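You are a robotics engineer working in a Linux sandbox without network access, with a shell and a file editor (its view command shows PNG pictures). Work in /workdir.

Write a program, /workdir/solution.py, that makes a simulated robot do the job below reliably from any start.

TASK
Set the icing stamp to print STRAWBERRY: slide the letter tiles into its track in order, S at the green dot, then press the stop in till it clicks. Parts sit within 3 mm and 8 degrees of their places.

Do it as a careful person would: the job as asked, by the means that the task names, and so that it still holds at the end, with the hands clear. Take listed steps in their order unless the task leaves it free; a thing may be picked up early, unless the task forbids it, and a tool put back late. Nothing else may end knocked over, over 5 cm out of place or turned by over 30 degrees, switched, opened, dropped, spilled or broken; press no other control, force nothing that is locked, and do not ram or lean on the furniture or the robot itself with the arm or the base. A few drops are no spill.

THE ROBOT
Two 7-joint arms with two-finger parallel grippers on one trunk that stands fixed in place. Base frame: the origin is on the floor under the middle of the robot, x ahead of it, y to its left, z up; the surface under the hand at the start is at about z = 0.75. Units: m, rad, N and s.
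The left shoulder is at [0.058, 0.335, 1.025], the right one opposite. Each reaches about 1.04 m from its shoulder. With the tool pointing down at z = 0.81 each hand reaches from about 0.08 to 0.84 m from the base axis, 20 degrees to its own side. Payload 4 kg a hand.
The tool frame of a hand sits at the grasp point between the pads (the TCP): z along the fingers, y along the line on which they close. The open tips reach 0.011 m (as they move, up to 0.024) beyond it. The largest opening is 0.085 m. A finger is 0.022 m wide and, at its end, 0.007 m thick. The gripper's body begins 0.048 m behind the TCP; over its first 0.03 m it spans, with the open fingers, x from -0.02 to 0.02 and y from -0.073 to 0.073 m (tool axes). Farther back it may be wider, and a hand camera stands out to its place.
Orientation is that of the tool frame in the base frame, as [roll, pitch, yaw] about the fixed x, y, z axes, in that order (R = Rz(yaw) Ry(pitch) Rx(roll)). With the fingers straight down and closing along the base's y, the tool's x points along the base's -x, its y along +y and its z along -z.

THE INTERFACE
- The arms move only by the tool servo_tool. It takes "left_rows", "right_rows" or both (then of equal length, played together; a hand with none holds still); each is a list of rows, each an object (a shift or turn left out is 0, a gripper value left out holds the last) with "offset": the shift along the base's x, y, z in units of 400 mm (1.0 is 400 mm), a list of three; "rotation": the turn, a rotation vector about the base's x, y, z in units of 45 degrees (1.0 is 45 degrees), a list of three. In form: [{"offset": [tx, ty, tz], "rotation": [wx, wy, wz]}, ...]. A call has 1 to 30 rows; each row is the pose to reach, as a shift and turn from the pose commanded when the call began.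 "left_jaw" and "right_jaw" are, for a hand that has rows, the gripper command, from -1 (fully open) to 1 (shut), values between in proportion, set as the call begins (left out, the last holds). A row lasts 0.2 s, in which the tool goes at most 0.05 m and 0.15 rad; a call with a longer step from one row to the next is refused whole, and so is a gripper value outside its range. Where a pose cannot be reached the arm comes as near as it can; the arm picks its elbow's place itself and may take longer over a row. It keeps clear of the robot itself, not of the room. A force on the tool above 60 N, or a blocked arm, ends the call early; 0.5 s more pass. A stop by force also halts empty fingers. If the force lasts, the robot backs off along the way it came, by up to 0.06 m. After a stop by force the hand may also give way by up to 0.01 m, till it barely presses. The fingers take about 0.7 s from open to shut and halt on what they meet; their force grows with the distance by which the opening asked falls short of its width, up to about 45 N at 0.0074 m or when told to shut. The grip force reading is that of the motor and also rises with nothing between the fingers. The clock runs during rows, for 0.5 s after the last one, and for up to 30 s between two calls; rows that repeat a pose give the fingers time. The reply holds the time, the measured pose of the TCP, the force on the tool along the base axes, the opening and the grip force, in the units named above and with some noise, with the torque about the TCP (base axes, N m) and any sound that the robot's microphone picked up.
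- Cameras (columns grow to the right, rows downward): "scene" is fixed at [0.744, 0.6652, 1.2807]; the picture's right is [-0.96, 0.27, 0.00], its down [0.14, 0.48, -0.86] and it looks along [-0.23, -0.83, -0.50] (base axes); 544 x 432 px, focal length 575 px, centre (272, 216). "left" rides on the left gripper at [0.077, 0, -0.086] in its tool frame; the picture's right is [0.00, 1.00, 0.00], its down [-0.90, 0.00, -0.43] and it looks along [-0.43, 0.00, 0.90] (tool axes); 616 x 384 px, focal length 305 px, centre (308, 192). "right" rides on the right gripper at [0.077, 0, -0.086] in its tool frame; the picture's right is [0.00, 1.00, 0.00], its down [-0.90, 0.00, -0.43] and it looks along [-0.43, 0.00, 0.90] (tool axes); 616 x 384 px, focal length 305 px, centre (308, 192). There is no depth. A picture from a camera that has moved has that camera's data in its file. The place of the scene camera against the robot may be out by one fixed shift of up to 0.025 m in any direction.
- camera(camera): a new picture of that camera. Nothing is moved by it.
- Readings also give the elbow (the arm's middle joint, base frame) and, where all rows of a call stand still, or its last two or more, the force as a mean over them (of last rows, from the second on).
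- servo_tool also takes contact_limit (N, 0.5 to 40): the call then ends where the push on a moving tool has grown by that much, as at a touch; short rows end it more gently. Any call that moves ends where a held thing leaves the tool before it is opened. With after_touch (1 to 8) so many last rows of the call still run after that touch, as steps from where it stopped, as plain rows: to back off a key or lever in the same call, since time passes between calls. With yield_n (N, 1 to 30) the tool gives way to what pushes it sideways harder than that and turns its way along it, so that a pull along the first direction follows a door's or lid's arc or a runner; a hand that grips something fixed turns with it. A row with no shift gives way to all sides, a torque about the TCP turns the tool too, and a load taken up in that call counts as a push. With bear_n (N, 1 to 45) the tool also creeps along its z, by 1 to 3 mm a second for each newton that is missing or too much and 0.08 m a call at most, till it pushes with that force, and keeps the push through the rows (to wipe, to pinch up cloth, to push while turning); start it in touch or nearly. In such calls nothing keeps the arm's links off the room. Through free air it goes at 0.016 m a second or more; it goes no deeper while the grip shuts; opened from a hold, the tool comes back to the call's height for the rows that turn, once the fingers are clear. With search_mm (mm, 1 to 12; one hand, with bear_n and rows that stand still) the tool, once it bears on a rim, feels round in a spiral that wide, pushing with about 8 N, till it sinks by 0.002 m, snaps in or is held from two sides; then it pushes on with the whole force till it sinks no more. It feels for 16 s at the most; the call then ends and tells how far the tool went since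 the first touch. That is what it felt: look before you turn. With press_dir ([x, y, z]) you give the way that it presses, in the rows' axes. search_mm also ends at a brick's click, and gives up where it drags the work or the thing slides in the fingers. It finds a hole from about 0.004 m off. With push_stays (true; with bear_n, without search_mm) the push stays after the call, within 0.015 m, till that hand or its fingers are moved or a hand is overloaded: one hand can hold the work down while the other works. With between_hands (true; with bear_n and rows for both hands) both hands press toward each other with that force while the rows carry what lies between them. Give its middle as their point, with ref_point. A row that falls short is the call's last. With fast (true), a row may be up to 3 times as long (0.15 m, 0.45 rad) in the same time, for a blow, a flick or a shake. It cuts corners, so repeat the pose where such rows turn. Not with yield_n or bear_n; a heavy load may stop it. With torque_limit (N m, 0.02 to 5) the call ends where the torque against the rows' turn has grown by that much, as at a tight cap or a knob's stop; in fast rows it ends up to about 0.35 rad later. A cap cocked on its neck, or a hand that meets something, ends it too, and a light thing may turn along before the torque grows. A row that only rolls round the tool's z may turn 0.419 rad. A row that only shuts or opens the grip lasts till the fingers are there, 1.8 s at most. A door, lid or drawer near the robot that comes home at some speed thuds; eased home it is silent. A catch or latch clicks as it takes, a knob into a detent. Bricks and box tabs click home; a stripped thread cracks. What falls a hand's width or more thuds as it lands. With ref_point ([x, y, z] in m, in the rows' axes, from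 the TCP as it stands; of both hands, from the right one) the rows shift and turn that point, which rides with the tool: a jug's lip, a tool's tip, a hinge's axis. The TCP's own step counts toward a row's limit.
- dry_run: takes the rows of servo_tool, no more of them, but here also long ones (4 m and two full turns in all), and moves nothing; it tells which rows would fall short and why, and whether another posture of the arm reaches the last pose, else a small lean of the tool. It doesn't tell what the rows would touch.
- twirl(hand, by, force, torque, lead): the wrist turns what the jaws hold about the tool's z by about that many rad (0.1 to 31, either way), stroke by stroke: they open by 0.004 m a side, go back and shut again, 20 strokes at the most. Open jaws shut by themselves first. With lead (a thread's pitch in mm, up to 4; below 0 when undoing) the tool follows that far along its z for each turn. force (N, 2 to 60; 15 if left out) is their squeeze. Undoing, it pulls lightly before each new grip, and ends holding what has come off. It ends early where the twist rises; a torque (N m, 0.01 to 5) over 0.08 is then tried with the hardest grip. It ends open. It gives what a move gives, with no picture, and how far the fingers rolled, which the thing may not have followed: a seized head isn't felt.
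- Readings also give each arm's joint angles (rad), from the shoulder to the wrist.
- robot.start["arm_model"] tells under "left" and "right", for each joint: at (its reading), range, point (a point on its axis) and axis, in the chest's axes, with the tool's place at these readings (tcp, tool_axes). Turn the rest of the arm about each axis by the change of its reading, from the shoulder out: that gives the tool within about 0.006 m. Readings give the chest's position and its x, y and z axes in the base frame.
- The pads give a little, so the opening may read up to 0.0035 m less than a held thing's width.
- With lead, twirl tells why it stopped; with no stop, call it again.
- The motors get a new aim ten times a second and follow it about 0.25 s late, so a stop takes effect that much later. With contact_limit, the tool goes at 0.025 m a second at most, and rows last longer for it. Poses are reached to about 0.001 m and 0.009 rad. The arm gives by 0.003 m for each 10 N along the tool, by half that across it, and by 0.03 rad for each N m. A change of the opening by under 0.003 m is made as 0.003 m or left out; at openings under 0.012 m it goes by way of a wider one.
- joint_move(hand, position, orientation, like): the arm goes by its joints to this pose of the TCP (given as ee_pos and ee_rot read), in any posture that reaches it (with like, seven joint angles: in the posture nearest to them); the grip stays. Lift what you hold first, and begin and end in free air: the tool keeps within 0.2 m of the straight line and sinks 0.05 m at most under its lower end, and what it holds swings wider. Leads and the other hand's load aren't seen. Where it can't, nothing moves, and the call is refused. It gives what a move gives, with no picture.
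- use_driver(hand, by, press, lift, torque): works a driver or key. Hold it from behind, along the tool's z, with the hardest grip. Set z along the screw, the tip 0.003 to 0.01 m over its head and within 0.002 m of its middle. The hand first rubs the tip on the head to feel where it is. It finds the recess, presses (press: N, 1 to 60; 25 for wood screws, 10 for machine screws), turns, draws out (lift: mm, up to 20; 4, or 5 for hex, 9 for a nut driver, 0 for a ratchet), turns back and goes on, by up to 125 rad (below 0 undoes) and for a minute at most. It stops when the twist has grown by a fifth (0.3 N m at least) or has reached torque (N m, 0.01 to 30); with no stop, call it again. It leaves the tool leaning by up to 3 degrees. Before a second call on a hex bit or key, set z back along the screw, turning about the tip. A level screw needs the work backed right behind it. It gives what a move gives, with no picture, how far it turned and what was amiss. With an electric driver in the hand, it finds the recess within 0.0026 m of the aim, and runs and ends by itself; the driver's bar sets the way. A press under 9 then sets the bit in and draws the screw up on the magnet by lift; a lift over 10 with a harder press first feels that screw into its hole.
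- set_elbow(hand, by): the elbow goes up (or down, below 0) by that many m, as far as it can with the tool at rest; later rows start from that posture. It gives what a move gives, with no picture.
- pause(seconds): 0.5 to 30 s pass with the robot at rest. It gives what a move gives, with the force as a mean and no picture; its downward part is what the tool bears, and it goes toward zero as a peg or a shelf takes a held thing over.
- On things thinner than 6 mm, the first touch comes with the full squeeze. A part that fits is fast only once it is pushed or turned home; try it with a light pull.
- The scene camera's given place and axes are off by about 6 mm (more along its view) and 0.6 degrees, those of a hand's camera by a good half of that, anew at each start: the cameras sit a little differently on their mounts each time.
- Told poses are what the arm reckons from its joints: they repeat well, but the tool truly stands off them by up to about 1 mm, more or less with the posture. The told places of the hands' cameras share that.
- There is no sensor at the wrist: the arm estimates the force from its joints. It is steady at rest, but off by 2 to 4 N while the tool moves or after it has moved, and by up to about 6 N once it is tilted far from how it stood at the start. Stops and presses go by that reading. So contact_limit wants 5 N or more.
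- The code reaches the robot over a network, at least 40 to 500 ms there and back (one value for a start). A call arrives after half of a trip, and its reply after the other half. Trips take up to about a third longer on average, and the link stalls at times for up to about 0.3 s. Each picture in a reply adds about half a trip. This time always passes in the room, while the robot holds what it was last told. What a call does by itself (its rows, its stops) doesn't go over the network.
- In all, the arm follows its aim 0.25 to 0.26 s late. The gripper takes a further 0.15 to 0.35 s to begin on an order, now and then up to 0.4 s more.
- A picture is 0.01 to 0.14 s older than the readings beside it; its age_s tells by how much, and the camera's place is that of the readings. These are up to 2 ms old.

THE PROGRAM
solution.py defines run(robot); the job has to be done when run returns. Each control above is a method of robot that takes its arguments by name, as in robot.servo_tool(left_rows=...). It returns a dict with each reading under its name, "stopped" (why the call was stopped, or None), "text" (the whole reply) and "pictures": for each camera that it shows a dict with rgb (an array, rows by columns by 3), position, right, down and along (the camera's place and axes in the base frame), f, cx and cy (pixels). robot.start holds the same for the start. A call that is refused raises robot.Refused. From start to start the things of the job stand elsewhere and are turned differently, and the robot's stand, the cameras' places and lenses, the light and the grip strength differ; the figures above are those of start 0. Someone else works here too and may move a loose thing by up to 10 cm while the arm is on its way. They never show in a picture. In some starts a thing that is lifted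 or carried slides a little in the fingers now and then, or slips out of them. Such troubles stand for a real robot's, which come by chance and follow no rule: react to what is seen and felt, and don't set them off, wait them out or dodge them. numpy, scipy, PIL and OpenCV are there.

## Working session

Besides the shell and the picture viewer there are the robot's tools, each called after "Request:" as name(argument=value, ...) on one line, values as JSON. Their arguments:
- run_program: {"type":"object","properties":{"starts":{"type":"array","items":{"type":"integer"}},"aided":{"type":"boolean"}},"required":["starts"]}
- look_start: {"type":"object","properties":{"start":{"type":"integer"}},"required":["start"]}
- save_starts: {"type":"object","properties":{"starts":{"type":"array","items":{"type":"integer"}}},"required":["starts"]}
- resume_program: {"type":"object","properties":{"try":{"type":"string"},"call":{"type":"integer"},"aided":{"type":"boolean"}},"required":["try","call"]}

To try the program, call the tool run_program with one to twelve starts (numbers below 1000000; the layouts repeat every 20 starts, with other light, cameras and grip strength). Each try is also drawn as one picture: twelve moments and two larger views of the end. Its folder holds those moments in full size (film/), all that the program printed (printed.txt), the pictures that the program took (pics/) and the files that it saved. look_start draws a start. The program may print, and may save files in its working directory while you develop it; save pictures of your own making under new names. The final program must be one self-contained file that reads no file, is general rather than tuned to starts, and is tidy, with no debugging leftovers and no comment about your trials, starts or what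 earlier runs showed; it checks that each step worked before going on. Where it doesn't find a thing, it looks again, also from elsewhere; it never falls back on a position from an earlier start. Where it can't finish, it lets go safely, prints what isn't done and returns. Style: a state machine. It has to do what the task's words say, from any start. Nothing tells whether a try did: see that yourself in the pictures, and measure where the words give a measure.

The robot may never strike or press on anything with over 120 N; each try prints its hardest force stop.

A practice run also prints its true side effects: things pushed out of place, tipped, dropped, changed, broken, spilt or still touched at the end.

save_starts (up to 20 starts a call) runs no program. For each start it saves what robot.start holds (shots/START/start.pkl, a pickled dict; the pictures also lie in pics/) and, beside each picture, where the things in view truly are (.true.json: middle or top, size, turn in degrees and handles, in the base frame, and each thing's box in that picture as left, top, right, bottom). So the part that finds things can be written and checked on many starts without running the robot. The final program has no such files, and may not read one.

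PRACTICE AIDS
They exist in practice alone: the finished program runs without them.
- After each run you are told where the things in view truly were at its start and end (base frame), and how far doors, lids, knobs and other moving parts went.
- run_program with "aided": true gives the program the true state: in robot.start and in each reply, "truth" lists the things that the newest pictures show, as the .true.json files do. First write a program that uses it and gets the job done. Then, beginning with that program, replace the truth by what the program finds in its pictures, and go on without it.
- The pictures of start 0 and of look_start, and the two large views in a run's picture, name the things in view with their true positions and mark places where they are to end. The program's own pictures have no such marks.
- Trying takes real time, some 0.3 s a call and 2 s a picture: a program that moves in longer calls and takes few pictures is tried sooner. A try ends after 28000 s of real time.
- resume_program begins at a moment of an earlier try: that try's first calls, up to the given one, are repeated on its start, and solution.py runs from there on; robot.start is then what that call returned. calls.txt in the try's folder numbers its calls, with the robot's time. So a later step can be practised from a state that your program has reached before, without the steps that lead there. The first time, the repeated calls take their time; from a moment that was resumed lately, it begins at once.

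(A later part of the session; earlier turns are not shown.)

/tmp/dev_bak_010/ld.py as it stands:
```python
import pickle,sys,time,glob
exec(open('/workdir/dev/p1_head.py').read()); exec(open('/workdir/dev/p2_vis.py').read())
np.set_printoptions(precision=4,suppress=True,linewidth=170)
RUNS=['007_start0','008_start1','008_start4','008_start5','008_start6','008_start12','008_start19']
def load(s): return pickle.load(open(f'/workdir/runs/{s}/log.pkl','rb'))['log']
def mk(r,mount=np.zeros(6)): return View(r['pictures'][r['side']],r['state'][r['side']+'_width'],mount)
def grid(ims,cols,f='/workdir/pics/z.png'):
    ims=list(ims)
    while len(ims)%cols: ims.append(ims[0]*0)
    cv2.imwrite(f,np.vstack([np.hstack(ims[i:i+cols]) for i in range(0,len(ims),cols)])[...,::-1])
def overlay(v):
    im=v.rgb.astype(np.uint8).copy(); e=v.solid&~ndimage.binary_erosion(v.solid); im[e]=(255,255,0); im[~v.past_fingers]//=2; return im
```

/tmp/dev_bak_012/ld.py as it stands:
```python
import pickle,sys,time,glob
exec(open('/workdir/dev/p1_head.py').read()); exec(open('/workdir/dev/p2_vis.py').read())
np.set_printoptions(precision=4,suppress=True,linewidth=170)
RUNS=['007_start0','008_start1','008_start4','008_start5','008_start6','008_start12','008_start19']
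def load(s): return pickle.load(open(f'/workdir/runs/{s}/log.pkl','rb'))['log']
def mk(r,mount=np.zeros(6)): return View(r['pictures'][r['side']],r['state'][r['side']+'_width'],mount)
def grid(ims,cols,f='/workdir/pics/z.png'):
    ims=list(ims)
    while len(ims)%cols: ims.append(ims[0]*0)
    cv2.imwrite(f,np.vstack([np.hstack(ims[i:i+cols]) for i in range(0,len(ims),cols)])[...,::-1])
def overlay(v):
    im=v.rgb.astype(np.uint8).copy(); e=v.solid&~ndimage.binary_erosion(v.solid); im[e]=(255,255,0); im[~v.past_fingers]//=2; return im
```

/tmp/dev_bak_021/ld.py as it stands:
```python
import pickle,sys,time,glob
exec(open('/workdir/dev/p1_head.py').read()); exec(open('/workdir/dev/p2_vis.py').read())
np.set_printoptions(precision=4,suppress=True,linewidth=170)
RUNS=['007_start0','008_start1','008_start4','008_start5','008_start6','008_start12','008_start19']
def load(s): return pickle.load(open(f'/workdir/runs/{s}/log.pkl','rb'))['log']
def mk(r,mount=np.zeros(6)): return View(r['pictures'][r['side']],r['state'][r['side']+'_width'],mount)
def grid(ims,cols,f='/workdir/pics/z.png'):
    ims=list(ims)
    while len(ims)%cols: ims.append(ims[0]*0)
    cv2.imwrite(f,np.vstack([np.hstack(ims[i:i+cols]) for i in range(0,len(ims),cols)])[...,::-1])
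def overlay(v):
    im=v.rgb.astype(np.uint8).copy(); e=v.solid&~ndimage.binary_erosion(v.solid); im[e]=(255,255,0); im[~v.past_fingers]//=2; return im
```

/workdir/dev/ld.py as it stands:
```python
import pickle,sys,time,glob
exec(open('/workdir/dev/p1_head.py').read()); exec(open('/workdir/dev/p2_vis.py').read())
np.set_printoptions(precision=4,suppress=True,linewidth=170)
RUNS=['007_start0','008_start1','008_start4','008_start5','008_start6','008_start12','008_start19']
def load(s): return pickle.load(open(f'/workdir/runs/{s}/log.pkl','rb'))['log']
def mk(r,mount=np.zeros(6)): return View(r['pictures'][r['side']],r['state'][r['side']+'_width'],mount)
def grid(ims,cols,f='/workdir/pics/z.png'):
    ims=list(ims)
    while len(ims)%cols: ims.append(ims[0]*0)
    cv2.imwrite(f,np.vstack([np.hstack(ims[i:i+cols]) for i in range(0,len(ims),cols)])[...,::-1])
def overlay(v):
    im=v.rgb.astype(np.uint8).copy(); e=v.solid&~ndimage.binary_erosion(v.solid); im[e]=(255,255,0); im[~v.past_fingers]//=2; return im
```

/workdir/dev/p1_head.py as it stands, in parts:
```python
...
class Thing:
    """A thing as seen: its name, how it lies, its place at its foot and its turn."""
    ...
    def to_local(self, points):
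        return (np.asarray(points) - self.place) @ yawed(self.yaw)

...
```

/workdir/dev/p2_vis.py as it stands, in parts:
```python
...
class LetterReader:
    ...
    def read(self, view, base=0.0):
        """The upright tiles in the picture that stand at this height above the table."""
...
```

Request:
run_program(starts=[40,43,47], aided=true)

```text
start 40: the program ran to its end; ended at 1577 s after 1047 calls; force stops 0; side effects: none; picture: runs/022_start40/film.png
truly, at the start (base frame, m): icing stamp middle [0.727, 0.084, 0.767], turned -98.0 degrees; letter s tile middle [0.655, 0.072, 0.762], turned -91.0 degrees; letter t tile middle [0.537, 0.12, 0.762], turned -79.0 degrees; letter r tile middle [0.581, -0.08, 0.762], turned 15.0 degrees; letter a tile middle [0.633, 0.179, 0.762], turned -84.0 degrees; letter w tile middle [0.554, 0.021, 0.762], turned -45.0 degrees; letter b tile middle [0.546, 0.167, 0.762], turned 118.0 degrees; letter e tile middle [0.635, -0.012, 0.762], turned -54.0 degrees; letter r tile middle [0.565, 0.073, 0.762], turned -96.0 degrees; letter r tile middle [0.653, 0.13, 0.762], turned 32.0 degrees; letter y tile middle [0.651, -0.09, 0.762], turned -85.0 degrees; end stop middle [0.585, -0.141, 0.76], turned 63.0 degrees; icing scraper middle [0.658, 0.3, 0.756], turned -82.0 degrees; strawberry middle [0.691, 0.557, 0.767], turned 172.0 degrees; icing spatula middle [0.859, -0.095, 0.764], turned 2.0 degrees; strawberry middle [0.66, 0.602, 0.77], turned -80.0 degrees
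truly, at the end (base frame, m): icing stamp middle [0.716, 0.084, 0.767], turned -94.0 degrees; letter s tile middle [0.716, 0.097, 0.782], turned -91.0 degrees; letter t tile middle [0.718, 0.117, 0.782], turned -91.0 degrees; letter r tile middle [0.581, -0.08, 0.762], turned 15.0 degrees; letter a tile middle [0.723, 0.17, 0.787], turned -93.0 degrees; letter w tile middle [0.554, 0.021, 0.762], turned -45.0 degrees; letter b tile middle [0.546, 0.167, 0.762], turned 118.0 degrees; letter e tile middle [0.635, -0.012, 0.762], turned -54.0 degrees; letter r tile middle [0.565, 0.073, 0.762], turned -96.0 degrees; letter r tile middle [0.719, 0.15, 0.782], turned -95.0 degrees; letter y tile middle [0.651, -0.09, 0.762], turned -85.0 degrees; end stop middle [0.585, -0.141, 0.76], turned 63.0 degrees; side plate middle [0.7, 0.6, 0.76], turned -90.0 degrees; icing scraper middle [0.658, 0.3, 0.756], turned -82.0 degrees
truly, parts that move: front carrier clip turns from 0 (shut) to 168 (open) degrees: 166 at the start, 166 to 168 on the way, 168 at the end; turntable platter turns from 0 (shut) to 360 (open) degrees: 97.2 at the start, 97.2 to 4739.5 on the way, 4739.5 at the end; rear carrier clip turns from 0 (shut) to 168 (open) degrees: 166.1 at the start, 166.1 to 168 on the way, 166.9 at the end
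Setback with the S: it has slipped out of the fingers
Setback with the S: the left arm has not reached its pose
Setback with the R: it has slipped out of the fingers
Setback with the A: it has slipped out of the fingers
Setback with the A: the fingers did not close on it
Setback with the A: the fingers did not close on it
Setback with the A: the fingers did not close on it
Setback with the A: the fingers did not close on it
Setback with the A: the fingers did not close on it
Not done: the tiles AWBERRY and the stop are not in the track.
clock 1577.2 pics 419

start 43: the program ran to its end; ended at 2048 s after 1392 calls; force stops 0; side effects: none; picture: runs/022_start43/film.png
truly, at the start (base frame, m): icing stamp middle [0.739, -0.066, 0.767], turned -84.0 degrees; letter s tile middle [0.664, -0.182, 0.762], turned -64.0 degrees; letter t tile middle [0.622, -0.083, 0.762], turned -67.0 degrees; letter r tile middle [0.605, -0.244, 0.762], turned 24.0 degrees; letter a tile middle [0.657, 0.03, 0.762], turned 136.0 degrees; letter w tile middle [0.566, -0.131, 0.762], turned 139.0 degrees; letter b tile middle [0.557, 0.014, 0.762], turned -102.0 degrees; letter e tile middle [0.623, -0.13, 0.762], turned -71.0 degrees; letter r tile middle [0.534, -0.057, 0.762], turned -174.0 degrees; letter r tile middle [0.642, -0.018, 0.762], turned -105.0 degrees; letter y tile middle [0.562, -0.183, 0.762], turned 146.0 degrees; end stop middle [0.549, -0.263, 0.76], turned 135.0 degrees; icing scraper middle [0.658, 0.15, 0.756], turned -82.0 degrees; strawberry middle [0.691, 0.407, 0.767], turned 172.0 degrees; front carrier clip middle [0.861, 0.06, 0.82], turned to 166.0 degrees (shut 0.0, open 168.0); strawberry middle [0.66, 0.452, 0.77],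 turned -80.0 degrees
truly, at the end (base frame, m): icing stamp middle [0.738, -0.069, 0.767], turned -84.0 degrees; letter s tile middle [0.748, -0.167, 0.782], turned -83.0 degrees; letter t tile middle [0.746, -0.147, 0.782], turned -82.0 degrees; letter r tile middle [0.744, -0.127, 0.782], turned -82.0 degrees; letter a tile middle [0.742, -0.107, 0.782], turned -82.0 degrees; letter w tile middle [0.74, -0.088, 0.782], turned -82.0 degrees; letter b tile middle [0.738, -0.068, 0.782], turned -82.0 degrees; letter e tile middle [0.736, -0.048, 0.782], turned -82.0 degrees; letter r tile middle [0.732, -0.008, 0.782], turned -82.0 degrees; letter r tile middle [0.734, -0.028, 0.782], turned -82.0 degrees; letter y tile middle [0.73, 0.012, 0.782], turned -83.0 degrees; end stop middle [0.727, 0.036, 0.781], turned 96.0 degrees; side plate middle [0.7, 0.45, 0.76], turned -90.0 degrees
truly, parts that move: front carrier clip turns from 0 (shut) to 168 (open) degrees: 166 at the start, 166 to 166 on the way, 166 at the end; turntable platter turns from 0 (shut) to 360 (open) degrees: 0 at the start, 0 to 0 on the way, 0 at the end
Setback with the S: it has slipped out of the fingers
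Setback with the R: it has slipped out of the fingers
Setback with the A: it has slipped out of the fingers
Setback with the W: it has slipped out of the fingers
Setback with the B: it has slipped out of the fingers
Setback with the B: the fingers did not close on it
Setback with the B: the fingers did not close on it
Setback with the B: the fingers did not close on it
Setback with the B: the right arm has not reached its pose
Setback with the R: it has slipped out of the fingers
Setback with the R: the right arm has not reached its pose
Setback with the R: it has slipped out of the fingers
Setback with the stop: it has slipped out of the fingers
Setback with the stop: the right arm was stopped: stopped in row 1 (right hand): the held thing left the tool; the commanded pose is now the measured one
The stop has not sunk into the track; it is taken out again.
Done: the track reads STRAWBERRY from the green dot, and the stop has clicked.
clock 2047.5 pics 442

start 47: the program ran to its end; ended at 1042 s after 664 calls; force stops 0; side effects: none; picture: runs/022_start47/film.png
truly, at the start (base frame, m): icing stamp middle [0.785, 0.025, 0.767], turned -96.0 degrees; letter s tile middle [0.639, 0.017, 0.762], turned -91.0 degrees; letter t tile middle [0.615, 0.104, 0.762], turned -20.0 degrees; letter r tile middle [0.657, -0.067, 0.762], turned -123.0 degrees; letter a tile middle [0.708, 0.138, 0.762], turned 169.0 degrees; letter w tile middle [0.599, -0.053, 0.762], turned -99.0 degrees; letter b tile middle [0.598, 0.184, 0.762], turned 105.0 degrees; letter e tile middle [0.679, -0.003, 0.762], turned -5.0 degrees; letter r tile middle [0.715, -0.054, 0.762], turned 122.0 degrees; letter r tile middle [0.719, 0.074, 0.762], turned -106.0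 degrees; letter y tile middle [0.61, -0.103, 0.762], turned -173.0 degrees; end stop middle [0.676, -0.117, 0.76], turned 34.0 degrees; icing scraper middle [0.707, 0.25, 0.756], turned -82.0 degrees
truly, at the end (base frame, m): icing stamp middle [0.787, 0.025, 0.767], turned -97.0 degrees; letter s tile middle [0.788, 0.042, 0.785], turned 175.0 degrees; letter t tile middle [0.615, 0.104, 0.762], turned -20.0 degrees; letter r tile middle [0.657, -0.067, 0.762], turned -123.0 degrees; letter a tile middle [0.708, 0.138, 0.762], turned 169.0 degrees; letter w tile middle [0.599, -0.053, 0.762], turned -99.0 degrees; letter b tile middle [0.598, 0.184, 0.762], turned 105.0 degrees; letter e tile middle [0.679, -0.003, 0.762], turned -5.0 degrees; letter r tile middle [0.715, -0.054, 0.762], turned 122.0 degrees; letter r tile middle [0.661, 0.055, 0.762], turned -109.0 degrees; letter y tile middle [0.61, -0.103, 0.762], turned -173.0 degrees; end stop middle [0.676, -0.117, 0.76], turned 34.0 degrees; side plate middle [0.75, 0.55, 0.76], turned -90.0 degrees
truly, parts that move: front carrier clip turns from 0 (shut) to 168 (open) degrees: 166 at the start, 166 to 166 on the way, 166 at the end; turntable platter turns from 0 (shut) to 360 (open) degrees: 0 at the start, 0 to 0 on the way, 0 at the end
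Setback with the S: it has slipped out of the fingers
Setback with the S: the fingers did not close on it
Setback with the S: the fingers did not close on it
Setback with the S: it is not to be seen
Setback with the S: it is not to be seen
Setback with the S: it is not to be seen
Setback with the S: it is not to be seen
Not done: the tiles STRAWBERRY and the stop are not in the track.
clock 1042.3 pics 288
```

```bash
cd /workdir; for s in 40 47; do grep -v " pic \|parked\|choose\|inspect" runs/022_start$s/trace.txt | cut -c1-220 | awk '/FORCED/{n++} n>='$([ $s = 40 ] && echo 3 || echo 1) | head -36; echo; done
```

```text
 549.7   FORCED DROP (-101, 0.002, 0.07)
 549.7 recover 
 549.7 check_row 
 550.8   row [('S', ([-13.9,   0.1]), 3), ('T', ([-33.8,   0.1]), 4), ('R', ([-67.7,   0.3]), 0)]
 552.6   row [('S', ([-13.7,   0.2]), 3), ('T', ([-33.6,   0.3]), 4), ('R', ([-67.5,   0.4]), 0)]
 552.6 search 
 576.4   examined tile upside down [748.87 -98.79 750.  ] 2.14 0.36
 589.3   examined tile upside down [729.66 -99.41 750.  ] 1.85 0.41
 624.7   examined tile on its back [270.11 286.1  750.  ] 89.86 0.34
 648.9   examined tile upright [ 680.58 -193.99  750.  ] 87.29 0.14
 665.8   examined tile on its back [748.3  -97.56 750.  ] 362.8 0.29
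 665.8 compare 
 701.5   changes [([729., 180., 770.]), ([740., 184., 770.])]
 701.5 grip tile caught [734.43 182.14] yaw 262 left h -1.71 t 0.45 cost 12.1/0.0 -> [0.68 0.18] h 0.00 c 2.7
 711.1   width 0.0 [737.61 186.   797.21]
 714.1 SETBACK the fingers did not close on it at [737.81 186.7  797.81] [-104.2    -1.8    47.81] j=[-0.199, 1.306, -0.859, 0.62, 0.37, 1.368, 1.532] stopped=None
 714.1 recover 
 714.1 check_row 
 720.0   row [('S', ([-13.5,   0.1]), 2), ('T', ([-33.5,   0.2]), 3), ('R', ([-67.1,   0.5]), 0)]
 722.0   row [('S', ([-13.7,   0.1]), 1), ('T', ([-33.6,   0.1]), 2), ('R', ([-67.2,   0.5]), 0)]
 722.0 search 
 748.7   examined tile on its back [755.99 -98.44 750.  ] 362.21 0.41
 762.6   examined tile upside down [730.97 -99.46 750.  ] 2.15 0.4
 797.4   examined tile upside down [270.28 283.99 750.  ] 90.1 0.32
 821.8   examined tile on its back [749.29 -97.56 750.  ] 362.56 0.28
 833.7   examined tile upright [ 680.59 -194.05  750.  ] 87.52 0.14
 844.5   examined tile upright [ 622.16 -194.89  750.  ] 89.96 0.13
 848.0 compare 
 875.5   changes [([720., 185., 770.]), ([705., 107., 751.]), ([738., 184., 770.]), ([734.,  62., 770.])]
 875.5 grip tile caught [719.53 184.71] yaw 263 left h -1.69 t 0.45 cost 24.1/0.0 -> [0.65 0.18] h 0.00 c 2.9
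 885.8   width 0.0 [720.8  185.39 796.96]
 887.9 SETBACK the fingers did not close on it at [719.11 184.76 795.08] [-99.66 -15.18  45.08] j=[-0.157, 1.183, -0.499, 0.78, 0.009, 1.255, 1.639] stopped=None
 887.9 recover 
 887.9 check_row 
 894.1   row [('S', ([-13.4,  -0.1]), 2), ('T', ([-33.3,  -0. ]), 2), ('R', ([-66. ,  -0.2]), -1)]
 896.0   row [('S', ([-13.4,  -0.1]), 1), ('T', ([-33.4,  -0. ]), 3), ('R', ([-65.9,  -0.2]), 0)]

  95.9   FORCED DROP (-30, 0, 0.066)
  95.9 recover 
  95.9 check_row 
  98.0   row []
  99.5   row []
  99.5 search 
 107.9   examined tile upside down [ 797.74 -150.21  750.  ] 1.86 0.43
 190.9   examined tile upside down [ 784.23 -150.67  750.  ] 1.94 0.44
 211.3 compare 
 236.2   changes [([784.,  27., 770.])]
 239.8 grip tile caught [784.16  27.11] yaw 264 right h 1.46 t 0.45 cost 9.5/0.0 -> [0.65 0.05] h 0.35 c 4.7
 249.5   width 0.0 [786.84  25.05 796.76]
 252.0 SETBACK the fingers did not close on it at [786.84  25.05 797.16] [-2.47  1.98 47.16] j=[0.138, 1.306, -0.778, 0.588, 0.44, 1.028, 1.059] stopped=None
 252.0 recover 
 252.0 check_row 
 264.0   row []
 266.3   row []
 266.3 search 
 274.2   examined tile upside down [ 795.01 -150.49  750.  ] 2.08 0.43
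 307.3   examined tile upside down [ 782.96 -150.84  750.  ] 1.92 0.44
 375.9   examined tile on its back [ 551.64 -245.22  750.  ] 178.98 0.16
 385.1   examined tile upright [ 586.79 -285.12  750.  ] 0.0 0.0
 398.8   examined tile upright [ 648.08 -318.89  750.  ] 0.0 0.0
 407.9   examined tile upside down [ 682.96 -261.33  750.  ] 0.26 0.06
 412.1 compare 
 439.7   changes [([786.,  34., 770.])]
 443.1 grip tile caught [786.29  34.19] yaw 263 right h 1.46 t 0.45 cost 8.5/0.0 -> [0.65 0.05] h 0.35 c 4.7
 452.8   width 0.0 [788.96  33.34 797.56]
 455.4 SETBACK the fingers did not close on it at [789.16  33.24 797.96] [-10.63   2.43  47.96] j=[0.325, 1.232, 0.023, 0.565, -0.431, 1.049, 1.33] stopped=None
 455.4 recover 
 455.4 check_row 
 467.2   row []
 469.0   row []
 469.0 search 
 479.7   examined tile upside down [ 796.26 -150.35  750.  ] 2.16 0.44
 517.3   examined tile upside down [ 780.53 -150.95  750.  ] 1.94 0.44
```

```bash
cd /workdir; python3 - <<'E'
exec(open('/workdir/dev/ld.py').read())
ims=[]
for s in (40,47):
    L=load(f'022_start{s}')
    idx=[i for i,r in enumerate(L) if r['tag']=='compare']
    a=idx[-8]
    for i in (a,a+1):
        r=L[i]; ims.append(r['pictures'][r['side']]['rgb'])
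    st=Thing('stamp',*r['stamp'])
    print([(t['name'],(st.to_local(t['centre'])*1e3).round(),t['tilt'],t['yaw']) for t in r['truth'] if 'tile' in t['name'] and abs(st.to_local(t['centre'])[1])<0.02])
grid(ims,2)
E
```

```text
[('letter s tile', array([-13.,   2.,  32.]), 0, -91.0), ('letter t tile', array([-33.,   3.,  32.]), 0, -91.0), ('letter a tile', array([-86.,   5.,  37.]), 26, -93.0), ('letter r tile', array([-66.,   2.,  32.]), 0, -95.0)]
[('letter s tile', array([-18.,  -1.,  35.]), 97, 175.0)]
```

View /workdir/pics/z.png

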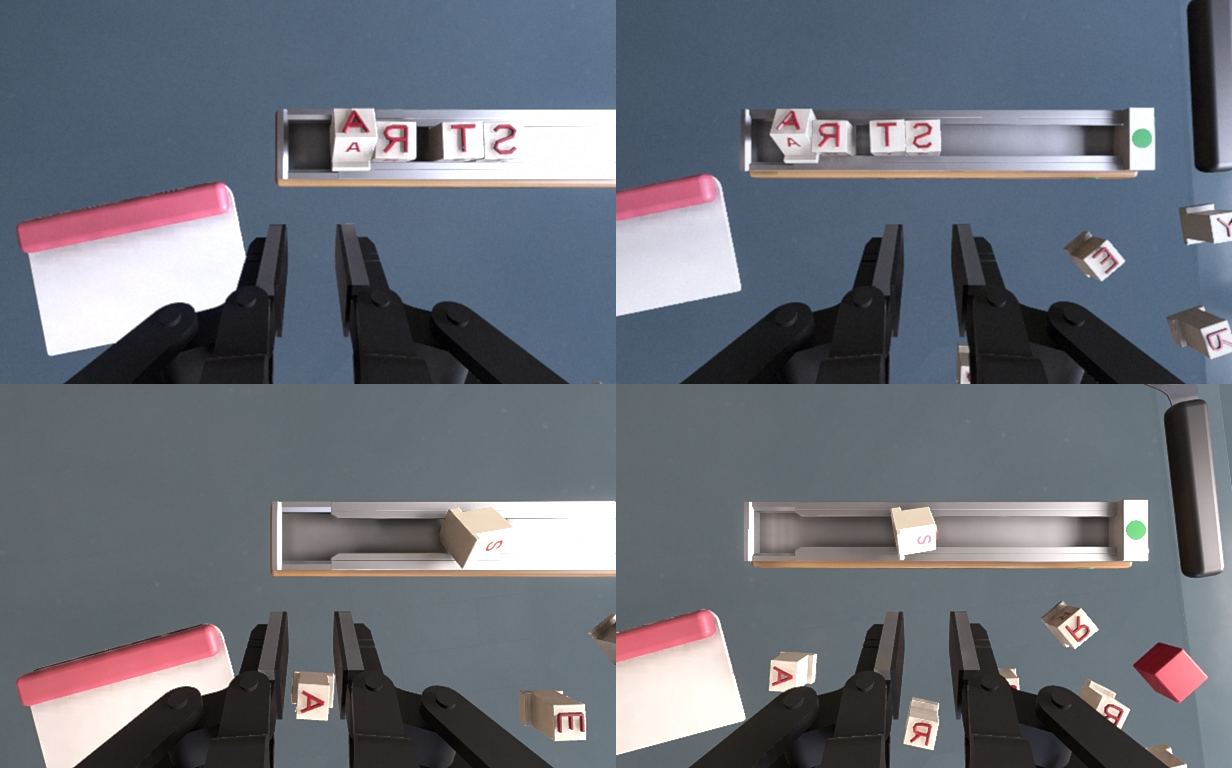

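```bash
cd /workdir; python3 - <<'E'
exec(open('/workdir/dev/ld.py').read())
for s,t0,t1 in ((47,240,253),(40,702,715)):
    d=pickle.load(open(f'runs/022_start{s}/log.pkl','rb'))
    for m in d['moves']:
        if t0<m['t']<t1:
            ax=m['poses'][-1][1]
            print(round(m['t'],1),m['side'],(m['poses'][-1][0]*1e3).round(1),(m['tip']*1e3).round(1),'roll',np.degrees(np.arcsin(-ax[2,1])).round(),len(m['poses']),m['opt'],m['stopped'],np.round(m['j1'],2))
E
grep -n "" runs/022_start47/calls.txt | awk '$3>240 && $3<253' | cut -c1-200 | head; head -3 runs/022_start47/calls.txt | cut -c1-200
```

```text
244.2 right [784.2  27.1 827. ] [783.9  27.6 825.2] roll -8.0 18 {'right_jaw': 0.08235294117647063} None [ 0.16  1.28 -0.79  0.52  0.44  1.11  1.06]
247.3 right [784.2  27.1 788. ] [784.4  27.2 787.9] roll -8.0 8 {'contact_limit': 8} None [ 0.14  1.32 -0.78  0.58  0.44  1.03  1.06]
249.5 right [784.2  27.1 788. ] [786.8  25.  796.8] roll -8.0 4 {'right_jaw': 1.0, 'contact_limit': 30} None [ 0.14  1.31 -0.78  0.58  0.44  1.03  1.06]
252.0 right [784.2  27.1 788. ] [786.8  25.  797.2] roll -8.0 4 {'right_jaw': -0.0352941176470587, 'contact_limit': 30} None [ 0.14  1.31 -0.78  0.59  0.44  1.03  1.06]
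706.5 left [734.4 182.1 827. ] [733.7 181.2 826.3] roll 0.0 18 {'left_jaw': 0.08235294117647063} None [-0.18  1.27 -0.87  0.6   0.37  1.42  1.51]
709.0 left [734.4 182.1 785.5] [737.  182.2 790.6] roll 0.0 9 {'contact_limit': 8} None [-0.2   1.31 -0.86  0.64  0.37  1.35  1.53]
711.1 left [734.4 182.1 785.5] [737.6 186.  797.2] roll 0.0 4 {'left_jaw': 1.0, 'contact_limit': 30} None [-0.2   1.31 -0.86  0.62  0.37  1.37  1.53]
714.1 left [734.4 182.1 785.5] [737.8 186.7 797.8] roll 0.0 4 {'left_jaw': -0.0352941176470587, 'contact_limit': 30} None [-0.2   1.31 -0.86  0.62  0.37  1.37  1.53]
714.9 left [734.4 182.1 795.5] [734.4 182.2 796.1] roll 0.0 1 {} None [-0.19  1.3  -0.86  0.63  0.37  1.36  1.52]
1 4.7 s servo_tool
2 6.3 s servo_tool
3 11.0 s servo_tool
```

```bash
cd /workdir; for f in runs/0*/trace.txt; do awk -v f=$f '/ grip /{g=$1} / width /{w=$1} /FORCED/{fd=$1} /SETBACK.*(slipped|left the tool)/{ if ($1!=fd) print f, "t-width", $1-w, substr($0,1,150)}' $f; done | sed 's/SETBACK it has slipped out of the fingers//; s/runs\///; s/\/trace.txt//' | cut -c1-150
```

```text
010_start12 t-width 404  404.0  at [512.28 -35.87 806.36] [  19.44 -174.03   56.36] j=[1.121, 0.702, 0.476, 1.833, -0.283, 0.274, -0.
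010_start12 t-width 442  442.0  at [439.99 -12.63 802.51] [  -5.62 -245.71   52.51] j=[1.389, 1.429, 1.714, 1.328, 1.918, -1.803, -1.
012_start12 t-width 4.2  318.8  at [588.65 -14.77 821.01] [  1.08 -98.7   71.01] j=[0.026, 0.866, -0.696, 1.574, 0.473, 0.501, 0.326]
012_start12 t-width 3.6  338.4  at [636.    83.45 821.28] [-96.67 -50.15  71.28] j=[0.607, 0.707, 0.154, 1.663, 0.276, 0.384, -0.717]
012_start25 t-width 4.5  248.8  at [675.29 -64.3  820.96] [-54.12  80.04  70.96] j=[0.318, 0.799, -0.284, 1.497, 0.735, 0.543, -0.934
012_start31 t-width 4  477.7  at [704.66 113.99 820.86] [ -13.2  -101.65   70.86] j=[0.077, 0.82, -0.38, 1.485, 0.496, 0.459, -0.27
012_start31 t-width 1.1  575.2  at [812.98 200.27 816.08] [-107.5     0.18   66.08] j=[-0.241, 1.316, -1.068, 0.658, 0.675, 1.175, 0.
012_start31 t-width 1.2  591.1  at [818.88 198.46 812.47] [-106.09   -0.98   62.47] j=[-0.195, 1.339, -1.021, 0.545, 0.609, 1.234, 0.
018_start24 t-width 3.4  401.7  at [632.64  90.81 820.58] [ -16.27 -185.28   70.58] j=[0.838, 0.764, 0.454, 1.613, 0.01, 0.483, -0.79
018_start32 t-width 6.1  237.8  at [524.96   0.14 807.44] [ -14.9  -162.54   57.44] j=[1.709, 1.19, 1.157, 1.787, -0.45, 0.447, -1.04
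018_start32 t-width 2.1  647.3  at [ 537.33 -194.47  803.46] [ 180.15 -151.68   53.46] j=[0.812, 0.927, -0.278, 1.278, 0.773, 0.716, 
018_start32 t-width 4.3  688.1  at [436.22 -92.39 807.98] [  76.17 -251.01   57.98] j=[1.045, 0.627, 0.216, 1.922, 0.539, 0.675, -2.0
018_start33 t-width 2.7  108.1  at [631.16 144.63 821.06] [ -19.86 -153.81   71.06] j=[0.62, 0.681, 0.265, 1.737, 0.215, 0.367, -0.76
018_start33 t-width 4  392.1  at [732.69 234.07 820.88] [-103.56  -45.49   70.88] j=[0.26, 0.782, 0.117, 1.494, 0.066, 0.429, -0.31
018_start35 t-width 3.6  412.7  at [ 739.74 -176.39  818.69] [110.5   13.27  68.69] j=[-0.304, 1.028, -0.853, 1.328, 0.749, 0.681, 0.
021_start37 t-width 734.5 1415.1  at [794.31  52.94 819.98] [69.41 50.46 69.98] j=[0.658, 1.073, 0.728, 1.026, -0.841, 0.822, 0.389] st
021_start37 t-width 734.5 1415.1  at [794.31  52.94 819.98] [69.41 50.46 69.98] j=[0.658, 1.073, 0.728, 1.026, -0.841, 0.822, 0.389] st
022_start43 t-width 18.5 1944.1 SETBACK the right arm was stopped: stopped in row 1 (right hand): the held thing left the tool; the commanded pose is 
```

```bash
cd /workdir; grep -v " pic \|parked\|choose\|inspect" runs/022_start43/trace.txt | grep -A1 "caught\|FORCED\|changes\|rides" | cut -c1-170 | grep -v "^--\|recover" | head -50; awk '$2>244 && $2<253' runs/022_start47/calls.txt; cat dev/b3.py
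```

```text
  85.2   FORCED DROP (-30, 0, 0.066)
 230.6   changes [([737., -25., 770.]), ([737., -51., 770.]), ([731., -49., 770.])]
 234.9 grip tile caught [734.11 -50.29] yaw 276 right h 1.68 t 0.45 cost 12.4/0.0 -> [ 0.68 -0.1 ] h 0.35 c 3.2
 243.5   width 24.8 [734.97 -49.72 787.44]
 353.3   rides [-69.6  -70.08]
 355.3 grip T upright [622.72 -82.08] yaw 293 right h 0.41 t 0.45 cost 0.1/0.1
 398.9   FORCED DROP (30, 0.004, 0.08)
 505.6   rides [-68.62 -69.56]
 509.2 grip A upright [565.19  56.21] yaw 143 right h -0.65 t 0.45 cost 0.5/3.7 -> [0.58 0.08] h 1.10 c 0.2
 549.4   FORCED DROP (-101, 0.002, 0.07)
 555.2   rides [-103.88 -104.25]
 563.7   pushed [-85.12   8.96  38.94] [-0.4, 1.9, 1.1]
 572.3   rides [-68.17 -68.71]
 576.4 grip W upright [ 566.18 -130.05] yaw 139 right h -0.71 t 0.45 cost 0.4/3.9 -> [ 0.58 -0.1 ] h 1.03 c 0.3
 751.5   changes [([720.,  43., 770.]), ([720.,  25., 770.]), ([704., -11., 751.]), ([ 731., -186.,  751.]), ([ 719., -131.,  751.]), ([701.,  20., 751.])]
 751.5 grip tile caught [720.37  42.73] yaw 278 left h -1.44 t 0.45 cost 12.8/0.0 -> [0.8  0.05] h -0.35 c 4.1
 760.8   width 23.9 [720.15  42.5  785.38]
 905.8   rides [-69.86 -70.21]
 909.3 grip B upright [557.39  14.01] yaw 257 right h -0.22 t 0.45 cost 0.2/0.2
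 924.9   FORCED DROP (-20, 0.002, 0.075)
1064.8   changes [([720., -13., 786.]), ([706.,  22., 751.]), ([731., -11., 786.]), ([736.,  55., 786.]), ([721.,  20., 786.]), ([700.,  20., 751.])]
1068.2 grip tile caught [725.74 -12.03] yaw 276 right h 1.68 t 0.45 cost 2.3/0.0 -> [ 0.68 -0.1 ] h 0.35 c 3.4
1076.8   width 0.0 [725.5  -12.22 801.62]
1237.1   changes [([721., -12., 786.]), ([706.,  23., 751.]), ([731., -12., 786.]), ([736.,  54., 786.]), ([ 725., -119.,  786.]), ([721.,  19., 786.]), ([ 728., -164.,  
1237.1 grip tile caught [726.04 -11.83] yaw 276 left h -1.46 t 0.45 cost 2.7/0.0 -> [0.8  0.05] h -0.35 c 4.3
1245.9   width 0.0 [726.44 -12.76 801.8 ]
1416.1   changes [([722., -13., 786.]), ([707.,  22., 751.]), ([730., -12., 786.]), ([736.,  54., 786.]), ([ 730., -119.,  786.]), ([722.,  20., 786.]), ([707.,   7., 751
1419.5 grip tile caught [706.6   19.22] yaw 276 right h 0.11 t 0.45 cost 28.3/0.0 -> [0.6  0.03] h 0.35 c 3.3
1428.9   width 0.0 [706.01  18.35 778.12]
1575.6   rides [-70.46 -71.04]
1580.1 grip E upright [ 619.87 -132.06] yaw 298 right h 0.49 t 0.45 cost 0.1/0.1
1624.2   FORCED DROP (-107, -0.004, 0.075)
1787.8   rides [-69.04 -69.73]
1791.2 grip R upright [620.76 -72.73] yaw 159 right h -0.36 t 0.45 cost 0.2/3.2 -> [ 0.63 -0.07] h 1.04 c 0.2
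1829.2   FORCED DROP (-107, 0.002, 0.062)
1834.8   rides [-104.75 -105.22]
1844.0   pushed [-84.98   9.61  38.89] [-1.2, 1.9, 0.4]
1851.9   rides [-68.91 -69.28]
1856.5 grip Y upright [ 561.85 -182.6 ] yaw 146 right h -0.59 t 0.45 cost 0.3/3.8 -> [ 0.58 -0.17] h 1.16 c 0.4
1937.0   FORCED DROP (-106, 0.009, 0.075)
1961.0 grip stop caught [724.55  37.43] yaw 276 left h -1.46 t 0.45 cost 2.7/0.0 -> [0.65 0.03] h -0.35 c 3.9
1971.0   width 28.1 [724.3   37.82 785.7 ]
149 244.2 s servo_tool
150 247.3 s servo_tool
151 249.5 s servo_tool
152 252.0 s servo_tool
def scenario(job):
    hand=job.hand; hand.load=box((-13,13),(-13,13),(-2,20)); job.ahead=2*MM; job.above=18.5*MM
    job.part=Thing('stop',hand.tip,0); hand.offsets=[OFF*MM]
    tp=job.track_point
    job.track_point=lambda x,h,a: tp(x+DX*MM*(hand.load is not None and job.detours==0),h,a+DY*MM*(hand.load is not None and job.detours==0))
    go(job,job.insert_stop,40)
```

```bash
cd /workdir; grep -v " pic \|parked\|choose\|inspect" runs/022_start43/trace.txt | awk '$1>920 && $1<1090 || $1>1419 && $1<1560' | cut -c1-170; python3 - <<'E'
exec(open('/workdir/dev/ld.py').read())
L=load('022_start43')
idx=[i for i,r in enumerate(L) if 925<r['state']['clock']<1066]
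for i in idx[:2]+idx[-8:-7]:
    r=L[i]; st=Thing('stamp',*r['stamp'])
    print([(t['name'],(st.to_local(t['centre'])*1e3).round(),t['tilt'],t['yaw']) for t in r['truth'] if 'b tile' in t['name']])
grid([L[i]['pictures'][L[i]['side']]['rgb'] for i in (idx[0],idx[1],idx[-5],idx[-4])],2)
E
```

```text
 924.9   FORCED DROP (-20, 0.002, 0.075)
 924.9 recover 
 924.9 check_row 
 926.3   row [('S', ([24.7,  0.2]), 2), ('A', ([-35. ,   0.5]), 2), ('W', ([-70.5,   0.3]), 0)]
 927.9   row [('S', ([25.4,  0.2]), 3), ('T', ([5.7, 0.2]), 3), ('W', ([-69.7,   0.1]), 0)]
 927.9 search 
 938.7   examined tile on its side [ 729.3  -247.37  750.  ] 172.84 0.17
 993.5   examined tile upside down [884.19 620.76 750.  ] 91.7 0.2
1035.8 compare 
1064.8   changes [([720., -13., 786.]), ([706.,  22., 751.]), ([731., -11., 786.]), ([736.,  55., 786.]), ([721.,  20., 786.]), ([700.,  20., 751.])]
1068.2 grip tile caught [725.74 -12.03] yaw 276 right h 1.68 t 0.45 cost 2.3/0.0 -> [ 0.68 -0.1 ] h 0.35 c 3.4
1076.8   width 0.0 [725.5  -12.22 801.62]
1078.8 SETBACK the fingers did not close on it at [725.5  -12.22 801.62] [-53.42  -3.83  51.62] j=[0.358, 1.196, 0.405, 0.661, -0.859, 1.33, 1.695] stopped=None
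1078.8 recover 
1078.8 check_row 
1082.9   row [('S', ([24.7,  0.3]), 3), ('A', ([-35. ,   0.5]), 4), ('W', ([-70.5,   0.3]), 0)]
1084.6   row [('S', ([25.2,  0.3]), 2), ('T', ([5.5, 0.2]), 3), ('W', ([-70.1,   0.3]), 0)]
1084.6 search 
1419.5 grip tile caught [706.6   19.22] yaw 276 right h 0.11 t 0.45 cost 28.3/0.0 -> [0.6  0.03] h 0.35 c 3.3
1428.9   width 0.0 [706.01  18.35 778.12]
1431.7 SETBACK the fingers did not close on it at [705.71  19.75 775.62] [-87.41 -20.41  25.62] j=[0.998, 1.129, 0.923, 1.246, -0.941, 0.733, 0.096] stopped=None
1431.7 recover 
1431.7 check_row 
1434.3   row [('S', ([24.5,  0.3]), 2), ('A', ([-35. ,   0.4]), 3), ('W', ([-70.8,   0. ]), 0)]
1436.3   row [('S', ([25.3,  0.1]), 3), ('T', ([5.6, 0.1]), 3), ('W', ([-70.2,  -0.2]), 1)]
1436.3 search 
1442.1 SETBACK the right arm has not reached its pose at [612.76  18.88 892.26] [ -97.44 -114.28  142.26] j=[1.279, 0.918, 1.138, 1.443, -0.785, 0.864, -0.113] stopped=No
1442.1 recover 
1442.1 check_row 
1444.1   row [('T', ([4.9, 0.4]), 3), ('R', ([-14.9,   0.4]), 3), ('A', ([-34.7,   0.6]), 3), ('W', ([-70.6,   0.1]), 0)]
1446.8   row [('T', ([5.3, 0.4]), 3), ('R', ([-14.5,   0.3]), 4), ('A', ([-34.4,   0.4]), 3), ('W', ([-70.2,  -0.2]), 0)]
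1446.8 search 
1465.8   examined tile on its back [ 734.87 -248.17  750.  ] 350.52 0.18
1498.0   examined tile on its back [ 830.36 -168.42  750.  ] 131.94 0.93
1501.5 grip tile on its back [ 830.38 -168.4 ] yaw 132 right h 0.39 t 0.45 cost 4.2/11.2 -> [ 0.65 -0.2 ] h -0.31 c 0.2
1508.6   width 29.9 [ 830.55 -168.43  760.98]
1508.6 put_down 
1517.6   down [ 650.11 -200.97  762.58] [ 650. -200.  763.] [-1.3, 1.3, 0.4] 29.7
1524.3 grip tile on its back [ 648.59 -196.79] yaw 91 right h 1.58 t -0.44 cost 0.6/1.0 -> [ 0.65 -0.2 ] h 1.05 c 1.3
1531.6   width 20.0 [ 648.69 -194.02  759.3 ]
1531.6 put_down 
1540.3   down [ 650.5  -200.16  770.13] [ 650.   -200.    768.74] [-1.6, -1.3, 5.3] 20.0
1543.2 search 
1548.9 grip B upright [ 646.25 -207.1 ] yaw 329 right h 1.03 t 0.45 cost 0.3/0.3
1555.6   width 20.0 [ 647.93 -205.18  767.04]
1555.6 insert_tile 
[('letter b tile', array([-18.,  -0.,  57.]), 0, -83.0)]
[('letter b tile', array([-18.,  -1.,  57.]), 0, -83.0)]
[('letter b tile', array([-18.,  -0.,  57.]), 0, -83.0)]
```

View /workdir/pics/z.png

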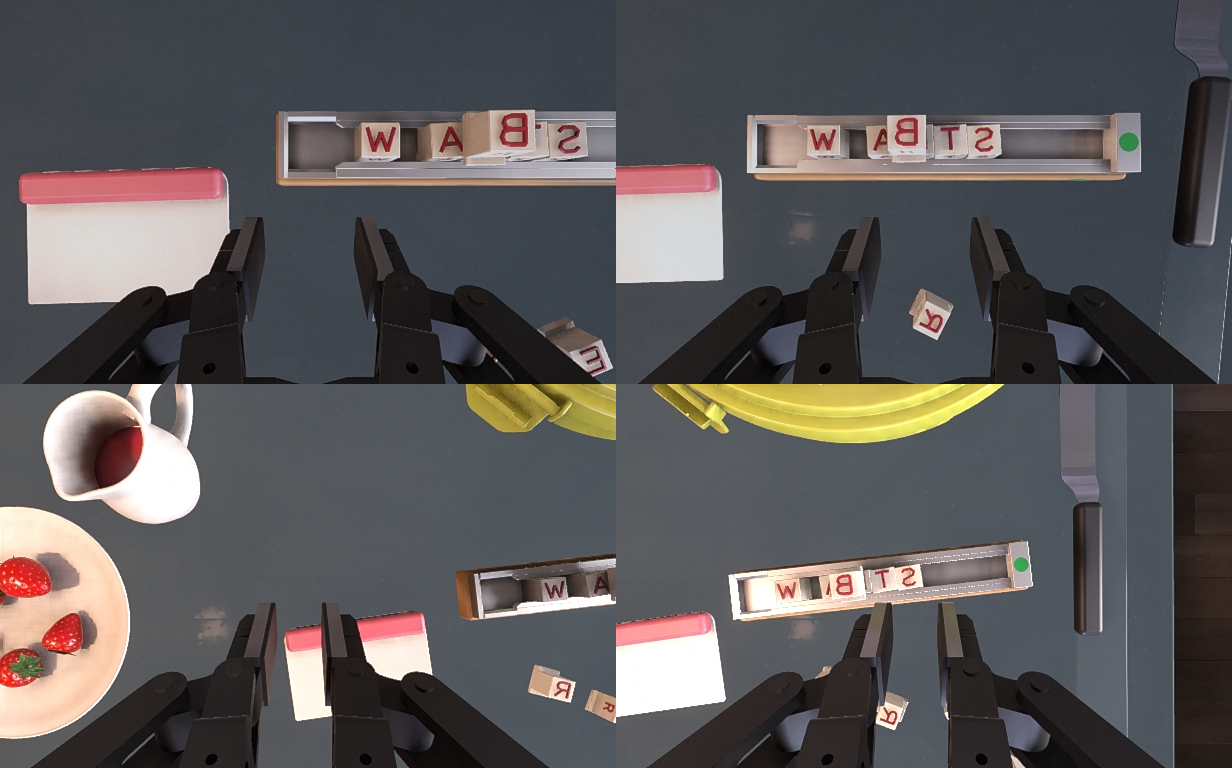

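```bash
cd /workdir; cat > solution.py <<'E'
def run(robot):
    print(robot.start['right_ee_pos'], robot.start['right_wrist_force'])
    r = robot.servo_tool(right_rows=[{"offset":[0,0,0]}]*4, right_jaw=1.0, contact_limit=30)
    print(r['text'][:1500])
E
```

```text
(no output)
```

Request:
resume_program(try="022_start47", call=150, aided=true)

```text
start 47: the program ran to its end; ended at 250 s after 1 calls; force stops 0; side effects: st tile0 is still touched; picture: runs/023_start47/film.png
truly, at the start (base frame, m): icing stamp middle [0.785, 0.025, 0.767], turned -96.0 degrees; letter s tile middle [0.639, 0.017, 0.762], turned -91.0 degrees; letter t tile middle [0.615, 0.104, 0.762], turned -20.0 degrees; letter r tile middle [0.657, -0.067, 0.762], turned -123.0 degrees; letter a tile middle [0.708, 0.138, 0.762], turned 169.0 degrees; letter w tile middle [0.599, -0.053, 0.762], turned -99.0 degrees; letter b tile middle [0.598, 0.184, 0.762], turned 105.0 degrees; letter e tile middle [0.679, -0.003, 0.762], turned -5.0 degrees; letter r tile middle [0.715, -0.054, 0.762], turned 122.0 degrees; letter r tile middle [0.719, 0.074, 0.762], turned -106.0 degrees; letter y tile middle [0.61, -0.103, 0.762], turned -173.0 degrees; end stop middle [0.676, -0.117, 0.76], turned 34.0 degrees; icing scraper middle [0.707, 0.25, 0.756], turned -82.0 degrees
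truly, at the end (base frame, m): icing stamp middle [0.786, 0.025, 0.767], turned -97.0 degrees; letter s tile middle [0.787, 0.035, 0.785], turned 175.0 degrees; letter t tile middle [0.615, 0.104, 0.762], turned -20.0 degrees; letter r tile middle [0.657, -0.067, 0.762], turned -123.0 degrees; letter a tile middle [0.708, 0.138, 0.762], turned 169.0 degrees; letter w tile middle [0.599, -0.053, 0.762], turned -99.0 degrees; letter b tile middle [0.598, 0.184, 0.762], turned 105.0 degrees; letter e tile middle [0.679, -0.003, 0.762], turned -5.0 degrees; letter r tile middle [0.715, -0.054, 0.762], turned 122.0 degrees; letter r tile middle [0.719, 0.074, 0.762], turned -106.0 degrees; letter y tile middle [0.61, -0.103, 0.762], turned -173.0 degrees; end stop middle [0.676, -0.117, 0.76], turned 34.0 degrees; icing spatula middle [0.909, -0.145, 0.764], turned 2.0 degrees; front carrier clip middle [0.911, 0.16, 0.82], turned to 166.0 degrees (shut 0.0, open 168.0); icing scraper middle [0.707, 0.25, 0.756], turned -82.0 degrees; iced cake middle [1.041, 0.047, 0.868]
truly, parts that move: front carrier clip turns from 0 (shut) to 168 (open) degrees: 166 at the start, 166 to 166 on the way, 166 at the end; turntable platter turns from 0 (shut) to 360 (open) degrees: 0 at the start, 0 to 0 on the way, 0 at the end
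[0.7804, 0.0174, 0.809] [-1.2, 0.9, 1.5]
clock: 249.5
left_ee_pos: [0.4297, 0.5688, 0.9939]
left_ee_rot: [3.138, 0.0, 0.004]
left_wrist_force: [-1.0, 0.1, 0.4]
left_mean force: [-1.14, 0.06, 0.41]
left_ft_torque: [-0.03, -0.19, 0.04]
left_width: 0.0196
left_grip_force: 0.1
left_joint angles: [-0.038, 0.424, 0.789, 1.606, -0.316, 1.246, 0.883]
left_elbow: [0.2371, 0.344, 1.4061]
right_ee_pos: [0.7823, 0.0151, 0.8176]
right_ee_rot: [2.974, -0.452, 1.529]
right_wrist_force: [-2.1, -1.8, 7.1]
right_mean force: [-1.83, -1.17, 5.12]
right_ft_torque: [-0.03, -0.25, -0.24]
right_width: 0.0
right_grip_force: 33.7
right_joint angles: [0.138, 1.307, -0.78, 0.585, 0.442, 1.03, 1.061]
right_elbow: [0.462, -0.2809, 1.139]
right joints allow a turn about the tool's z of: [4.363, -2.094]
chest position: [-0.0002, -0.0, 1.0248]
chest axes: [[1.0, 0.0, 0.0002], [0.0, 1.0, 0.0001], [-0.0002, -0.0001, 1.0]]
```

```bash
cd /workdir; cat > solution.py <<'E'
def run(robot):
    r = robot.servo_tool(right_rows=[{"offset":[0,0,0.002/0.4]}]*3)
    print(r['right_ee_pos'], r['right_wrist_force'])
    for w in (0.03,0.024,0.0):
        r = robot.servo_tool(right_rows=[{"offset":[0,0,0]}]*4, right_jaw=1-w/0.0425, contact_limit=30)
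        print(r['right_ee_pos'], r['right_wrist_force'], r['right_width'])
        robot.camera(camera='right')
E
```

```text
(no output)
```

Request:
resume_program(try="022_start47", call=150, aided=true)

```text
start 47: the program ran to its end; ended at 255 s after 7 calls; force stops 0; side effects: st tile0 is still touched; picture: runs/024_start47/film.png
truly, at the start (base frame, m): icing stamp middle [0.785, 0.025, 0.767], turned -96.0 degrees; letter s tile middle [0.639, 0.017, 0.762], turned -91.0 degrees; letter t tile middle [0.615, 0.104, 0.762], turned -20.0 degrees; letter r tile middle [0.657, -0.067, 0.762], turned -123.0 degrees; letter a tile middle [0.708, 0.138, 0.762], turned 169.0 degrees; letter w tile middle [0.599, -0.053, 0.762], turned -99.0 degrees; letter b tile middle [0.598, 0.184, 0.762], turned 105.0 degrees; letter e tile middle [0.679, -0.003, 0.762], turned -5.0 degrees; letter r tile middle [0.715, -0.054, 0.762], turned 122.0 degrees; letter r tile middle [0.719, 0.074, 0.762], turned -106.0 degrees; letter y tile middle [0.61, -0.103, 0.762], turned -173.0 degrees; end stop middle [0.676, -0.117, 0.76], turned 34.0 degrees; icing scraper middle [0.707, 0.25, 0.756], turned -82.0 degrees
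truly, at the end (base frame, m): icing stamp middle [0.785, 0.025, 0.767], turned -97.0 degrees; letter s tile middle [0.786, 0.036, 0.785], turned 176.0 degrees; letter t tile middle [0.615, 0.104, 0.762], turned -20.0 degrees; letter r tile middle [0.657, -0.067, 0.762], turned -123.0 degrees; letter a tile middle [0.708, 0.138, 0.762], turned 169.0 degrees; letter w tile middle [0.599, -0.053, 0.762], turned -99.0 degrees; letter e tile middle [0.679, -0.003, 0.762], turned -5.0 degrees; letter r tile middle [0.715, -0.054, 0.762], turned 122.0 degrees; letter r tile middle [0.719, 0.074, 0.762], turned -106.0 degrees; letter y tile middle [0.61, -0.103, 0.762], turned -173.0 degrees; end stop middle [0.676, -0.117, 0.76], turned 34.0 degrees; icing spatula middle [0.909, -0.145, 0.764], turned 2.0 degrees; front carrier clip middle [0.911, 0.16, 0.82], turned to 166.0 degrees (shut 0.0, open 168.0); icing scraper middle [0.707, 0.25, 0.756], turned -82.0 degrees; iced cake middle [1.041, 0.047, 0.868]; cake carrier base middle [1.05, 0.05, 0.823], turned -90.0 degrees
truly, parts that move: front carrier clip turns from 0 (shut) to 168 (open) degrees: 166 at the start, 166 to 166 on the way, 166 at the end
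[0.78, 0.0168, 0.8113] [-1.4, -0.5, 0.8]
[0.78, 0.0168, 0.8113] [-1.5, -0.5, 0.8] 0.0303
[0.78, 0.0168, 0.8113] [-1.4, -0.5, 0.9] 0.0244
[0.7825, 0.0152, 0.8175] [-0.9, -1.4, 5.4] 0.0
```

```bash
cd /workdir; ls runs/024_start47/pics; python3 - <<'E'
import cv2,glob,numpy as np
fs=sorted(glob.glob('/workdir/runs/024_start47/pics/*right.png'))[-3:]
ims=[cv2.resize(cv2.imread(f)[120:384,170:450],None,fx=1.7,fy=1.7) for f in fs]
cv2.imwrite('/workdir/pics/z.png',np.hstack(ims))
E
```

```text
185_right.json
185_right.png
187_right.json
187_right.png
189_right.json
189_right.png
```

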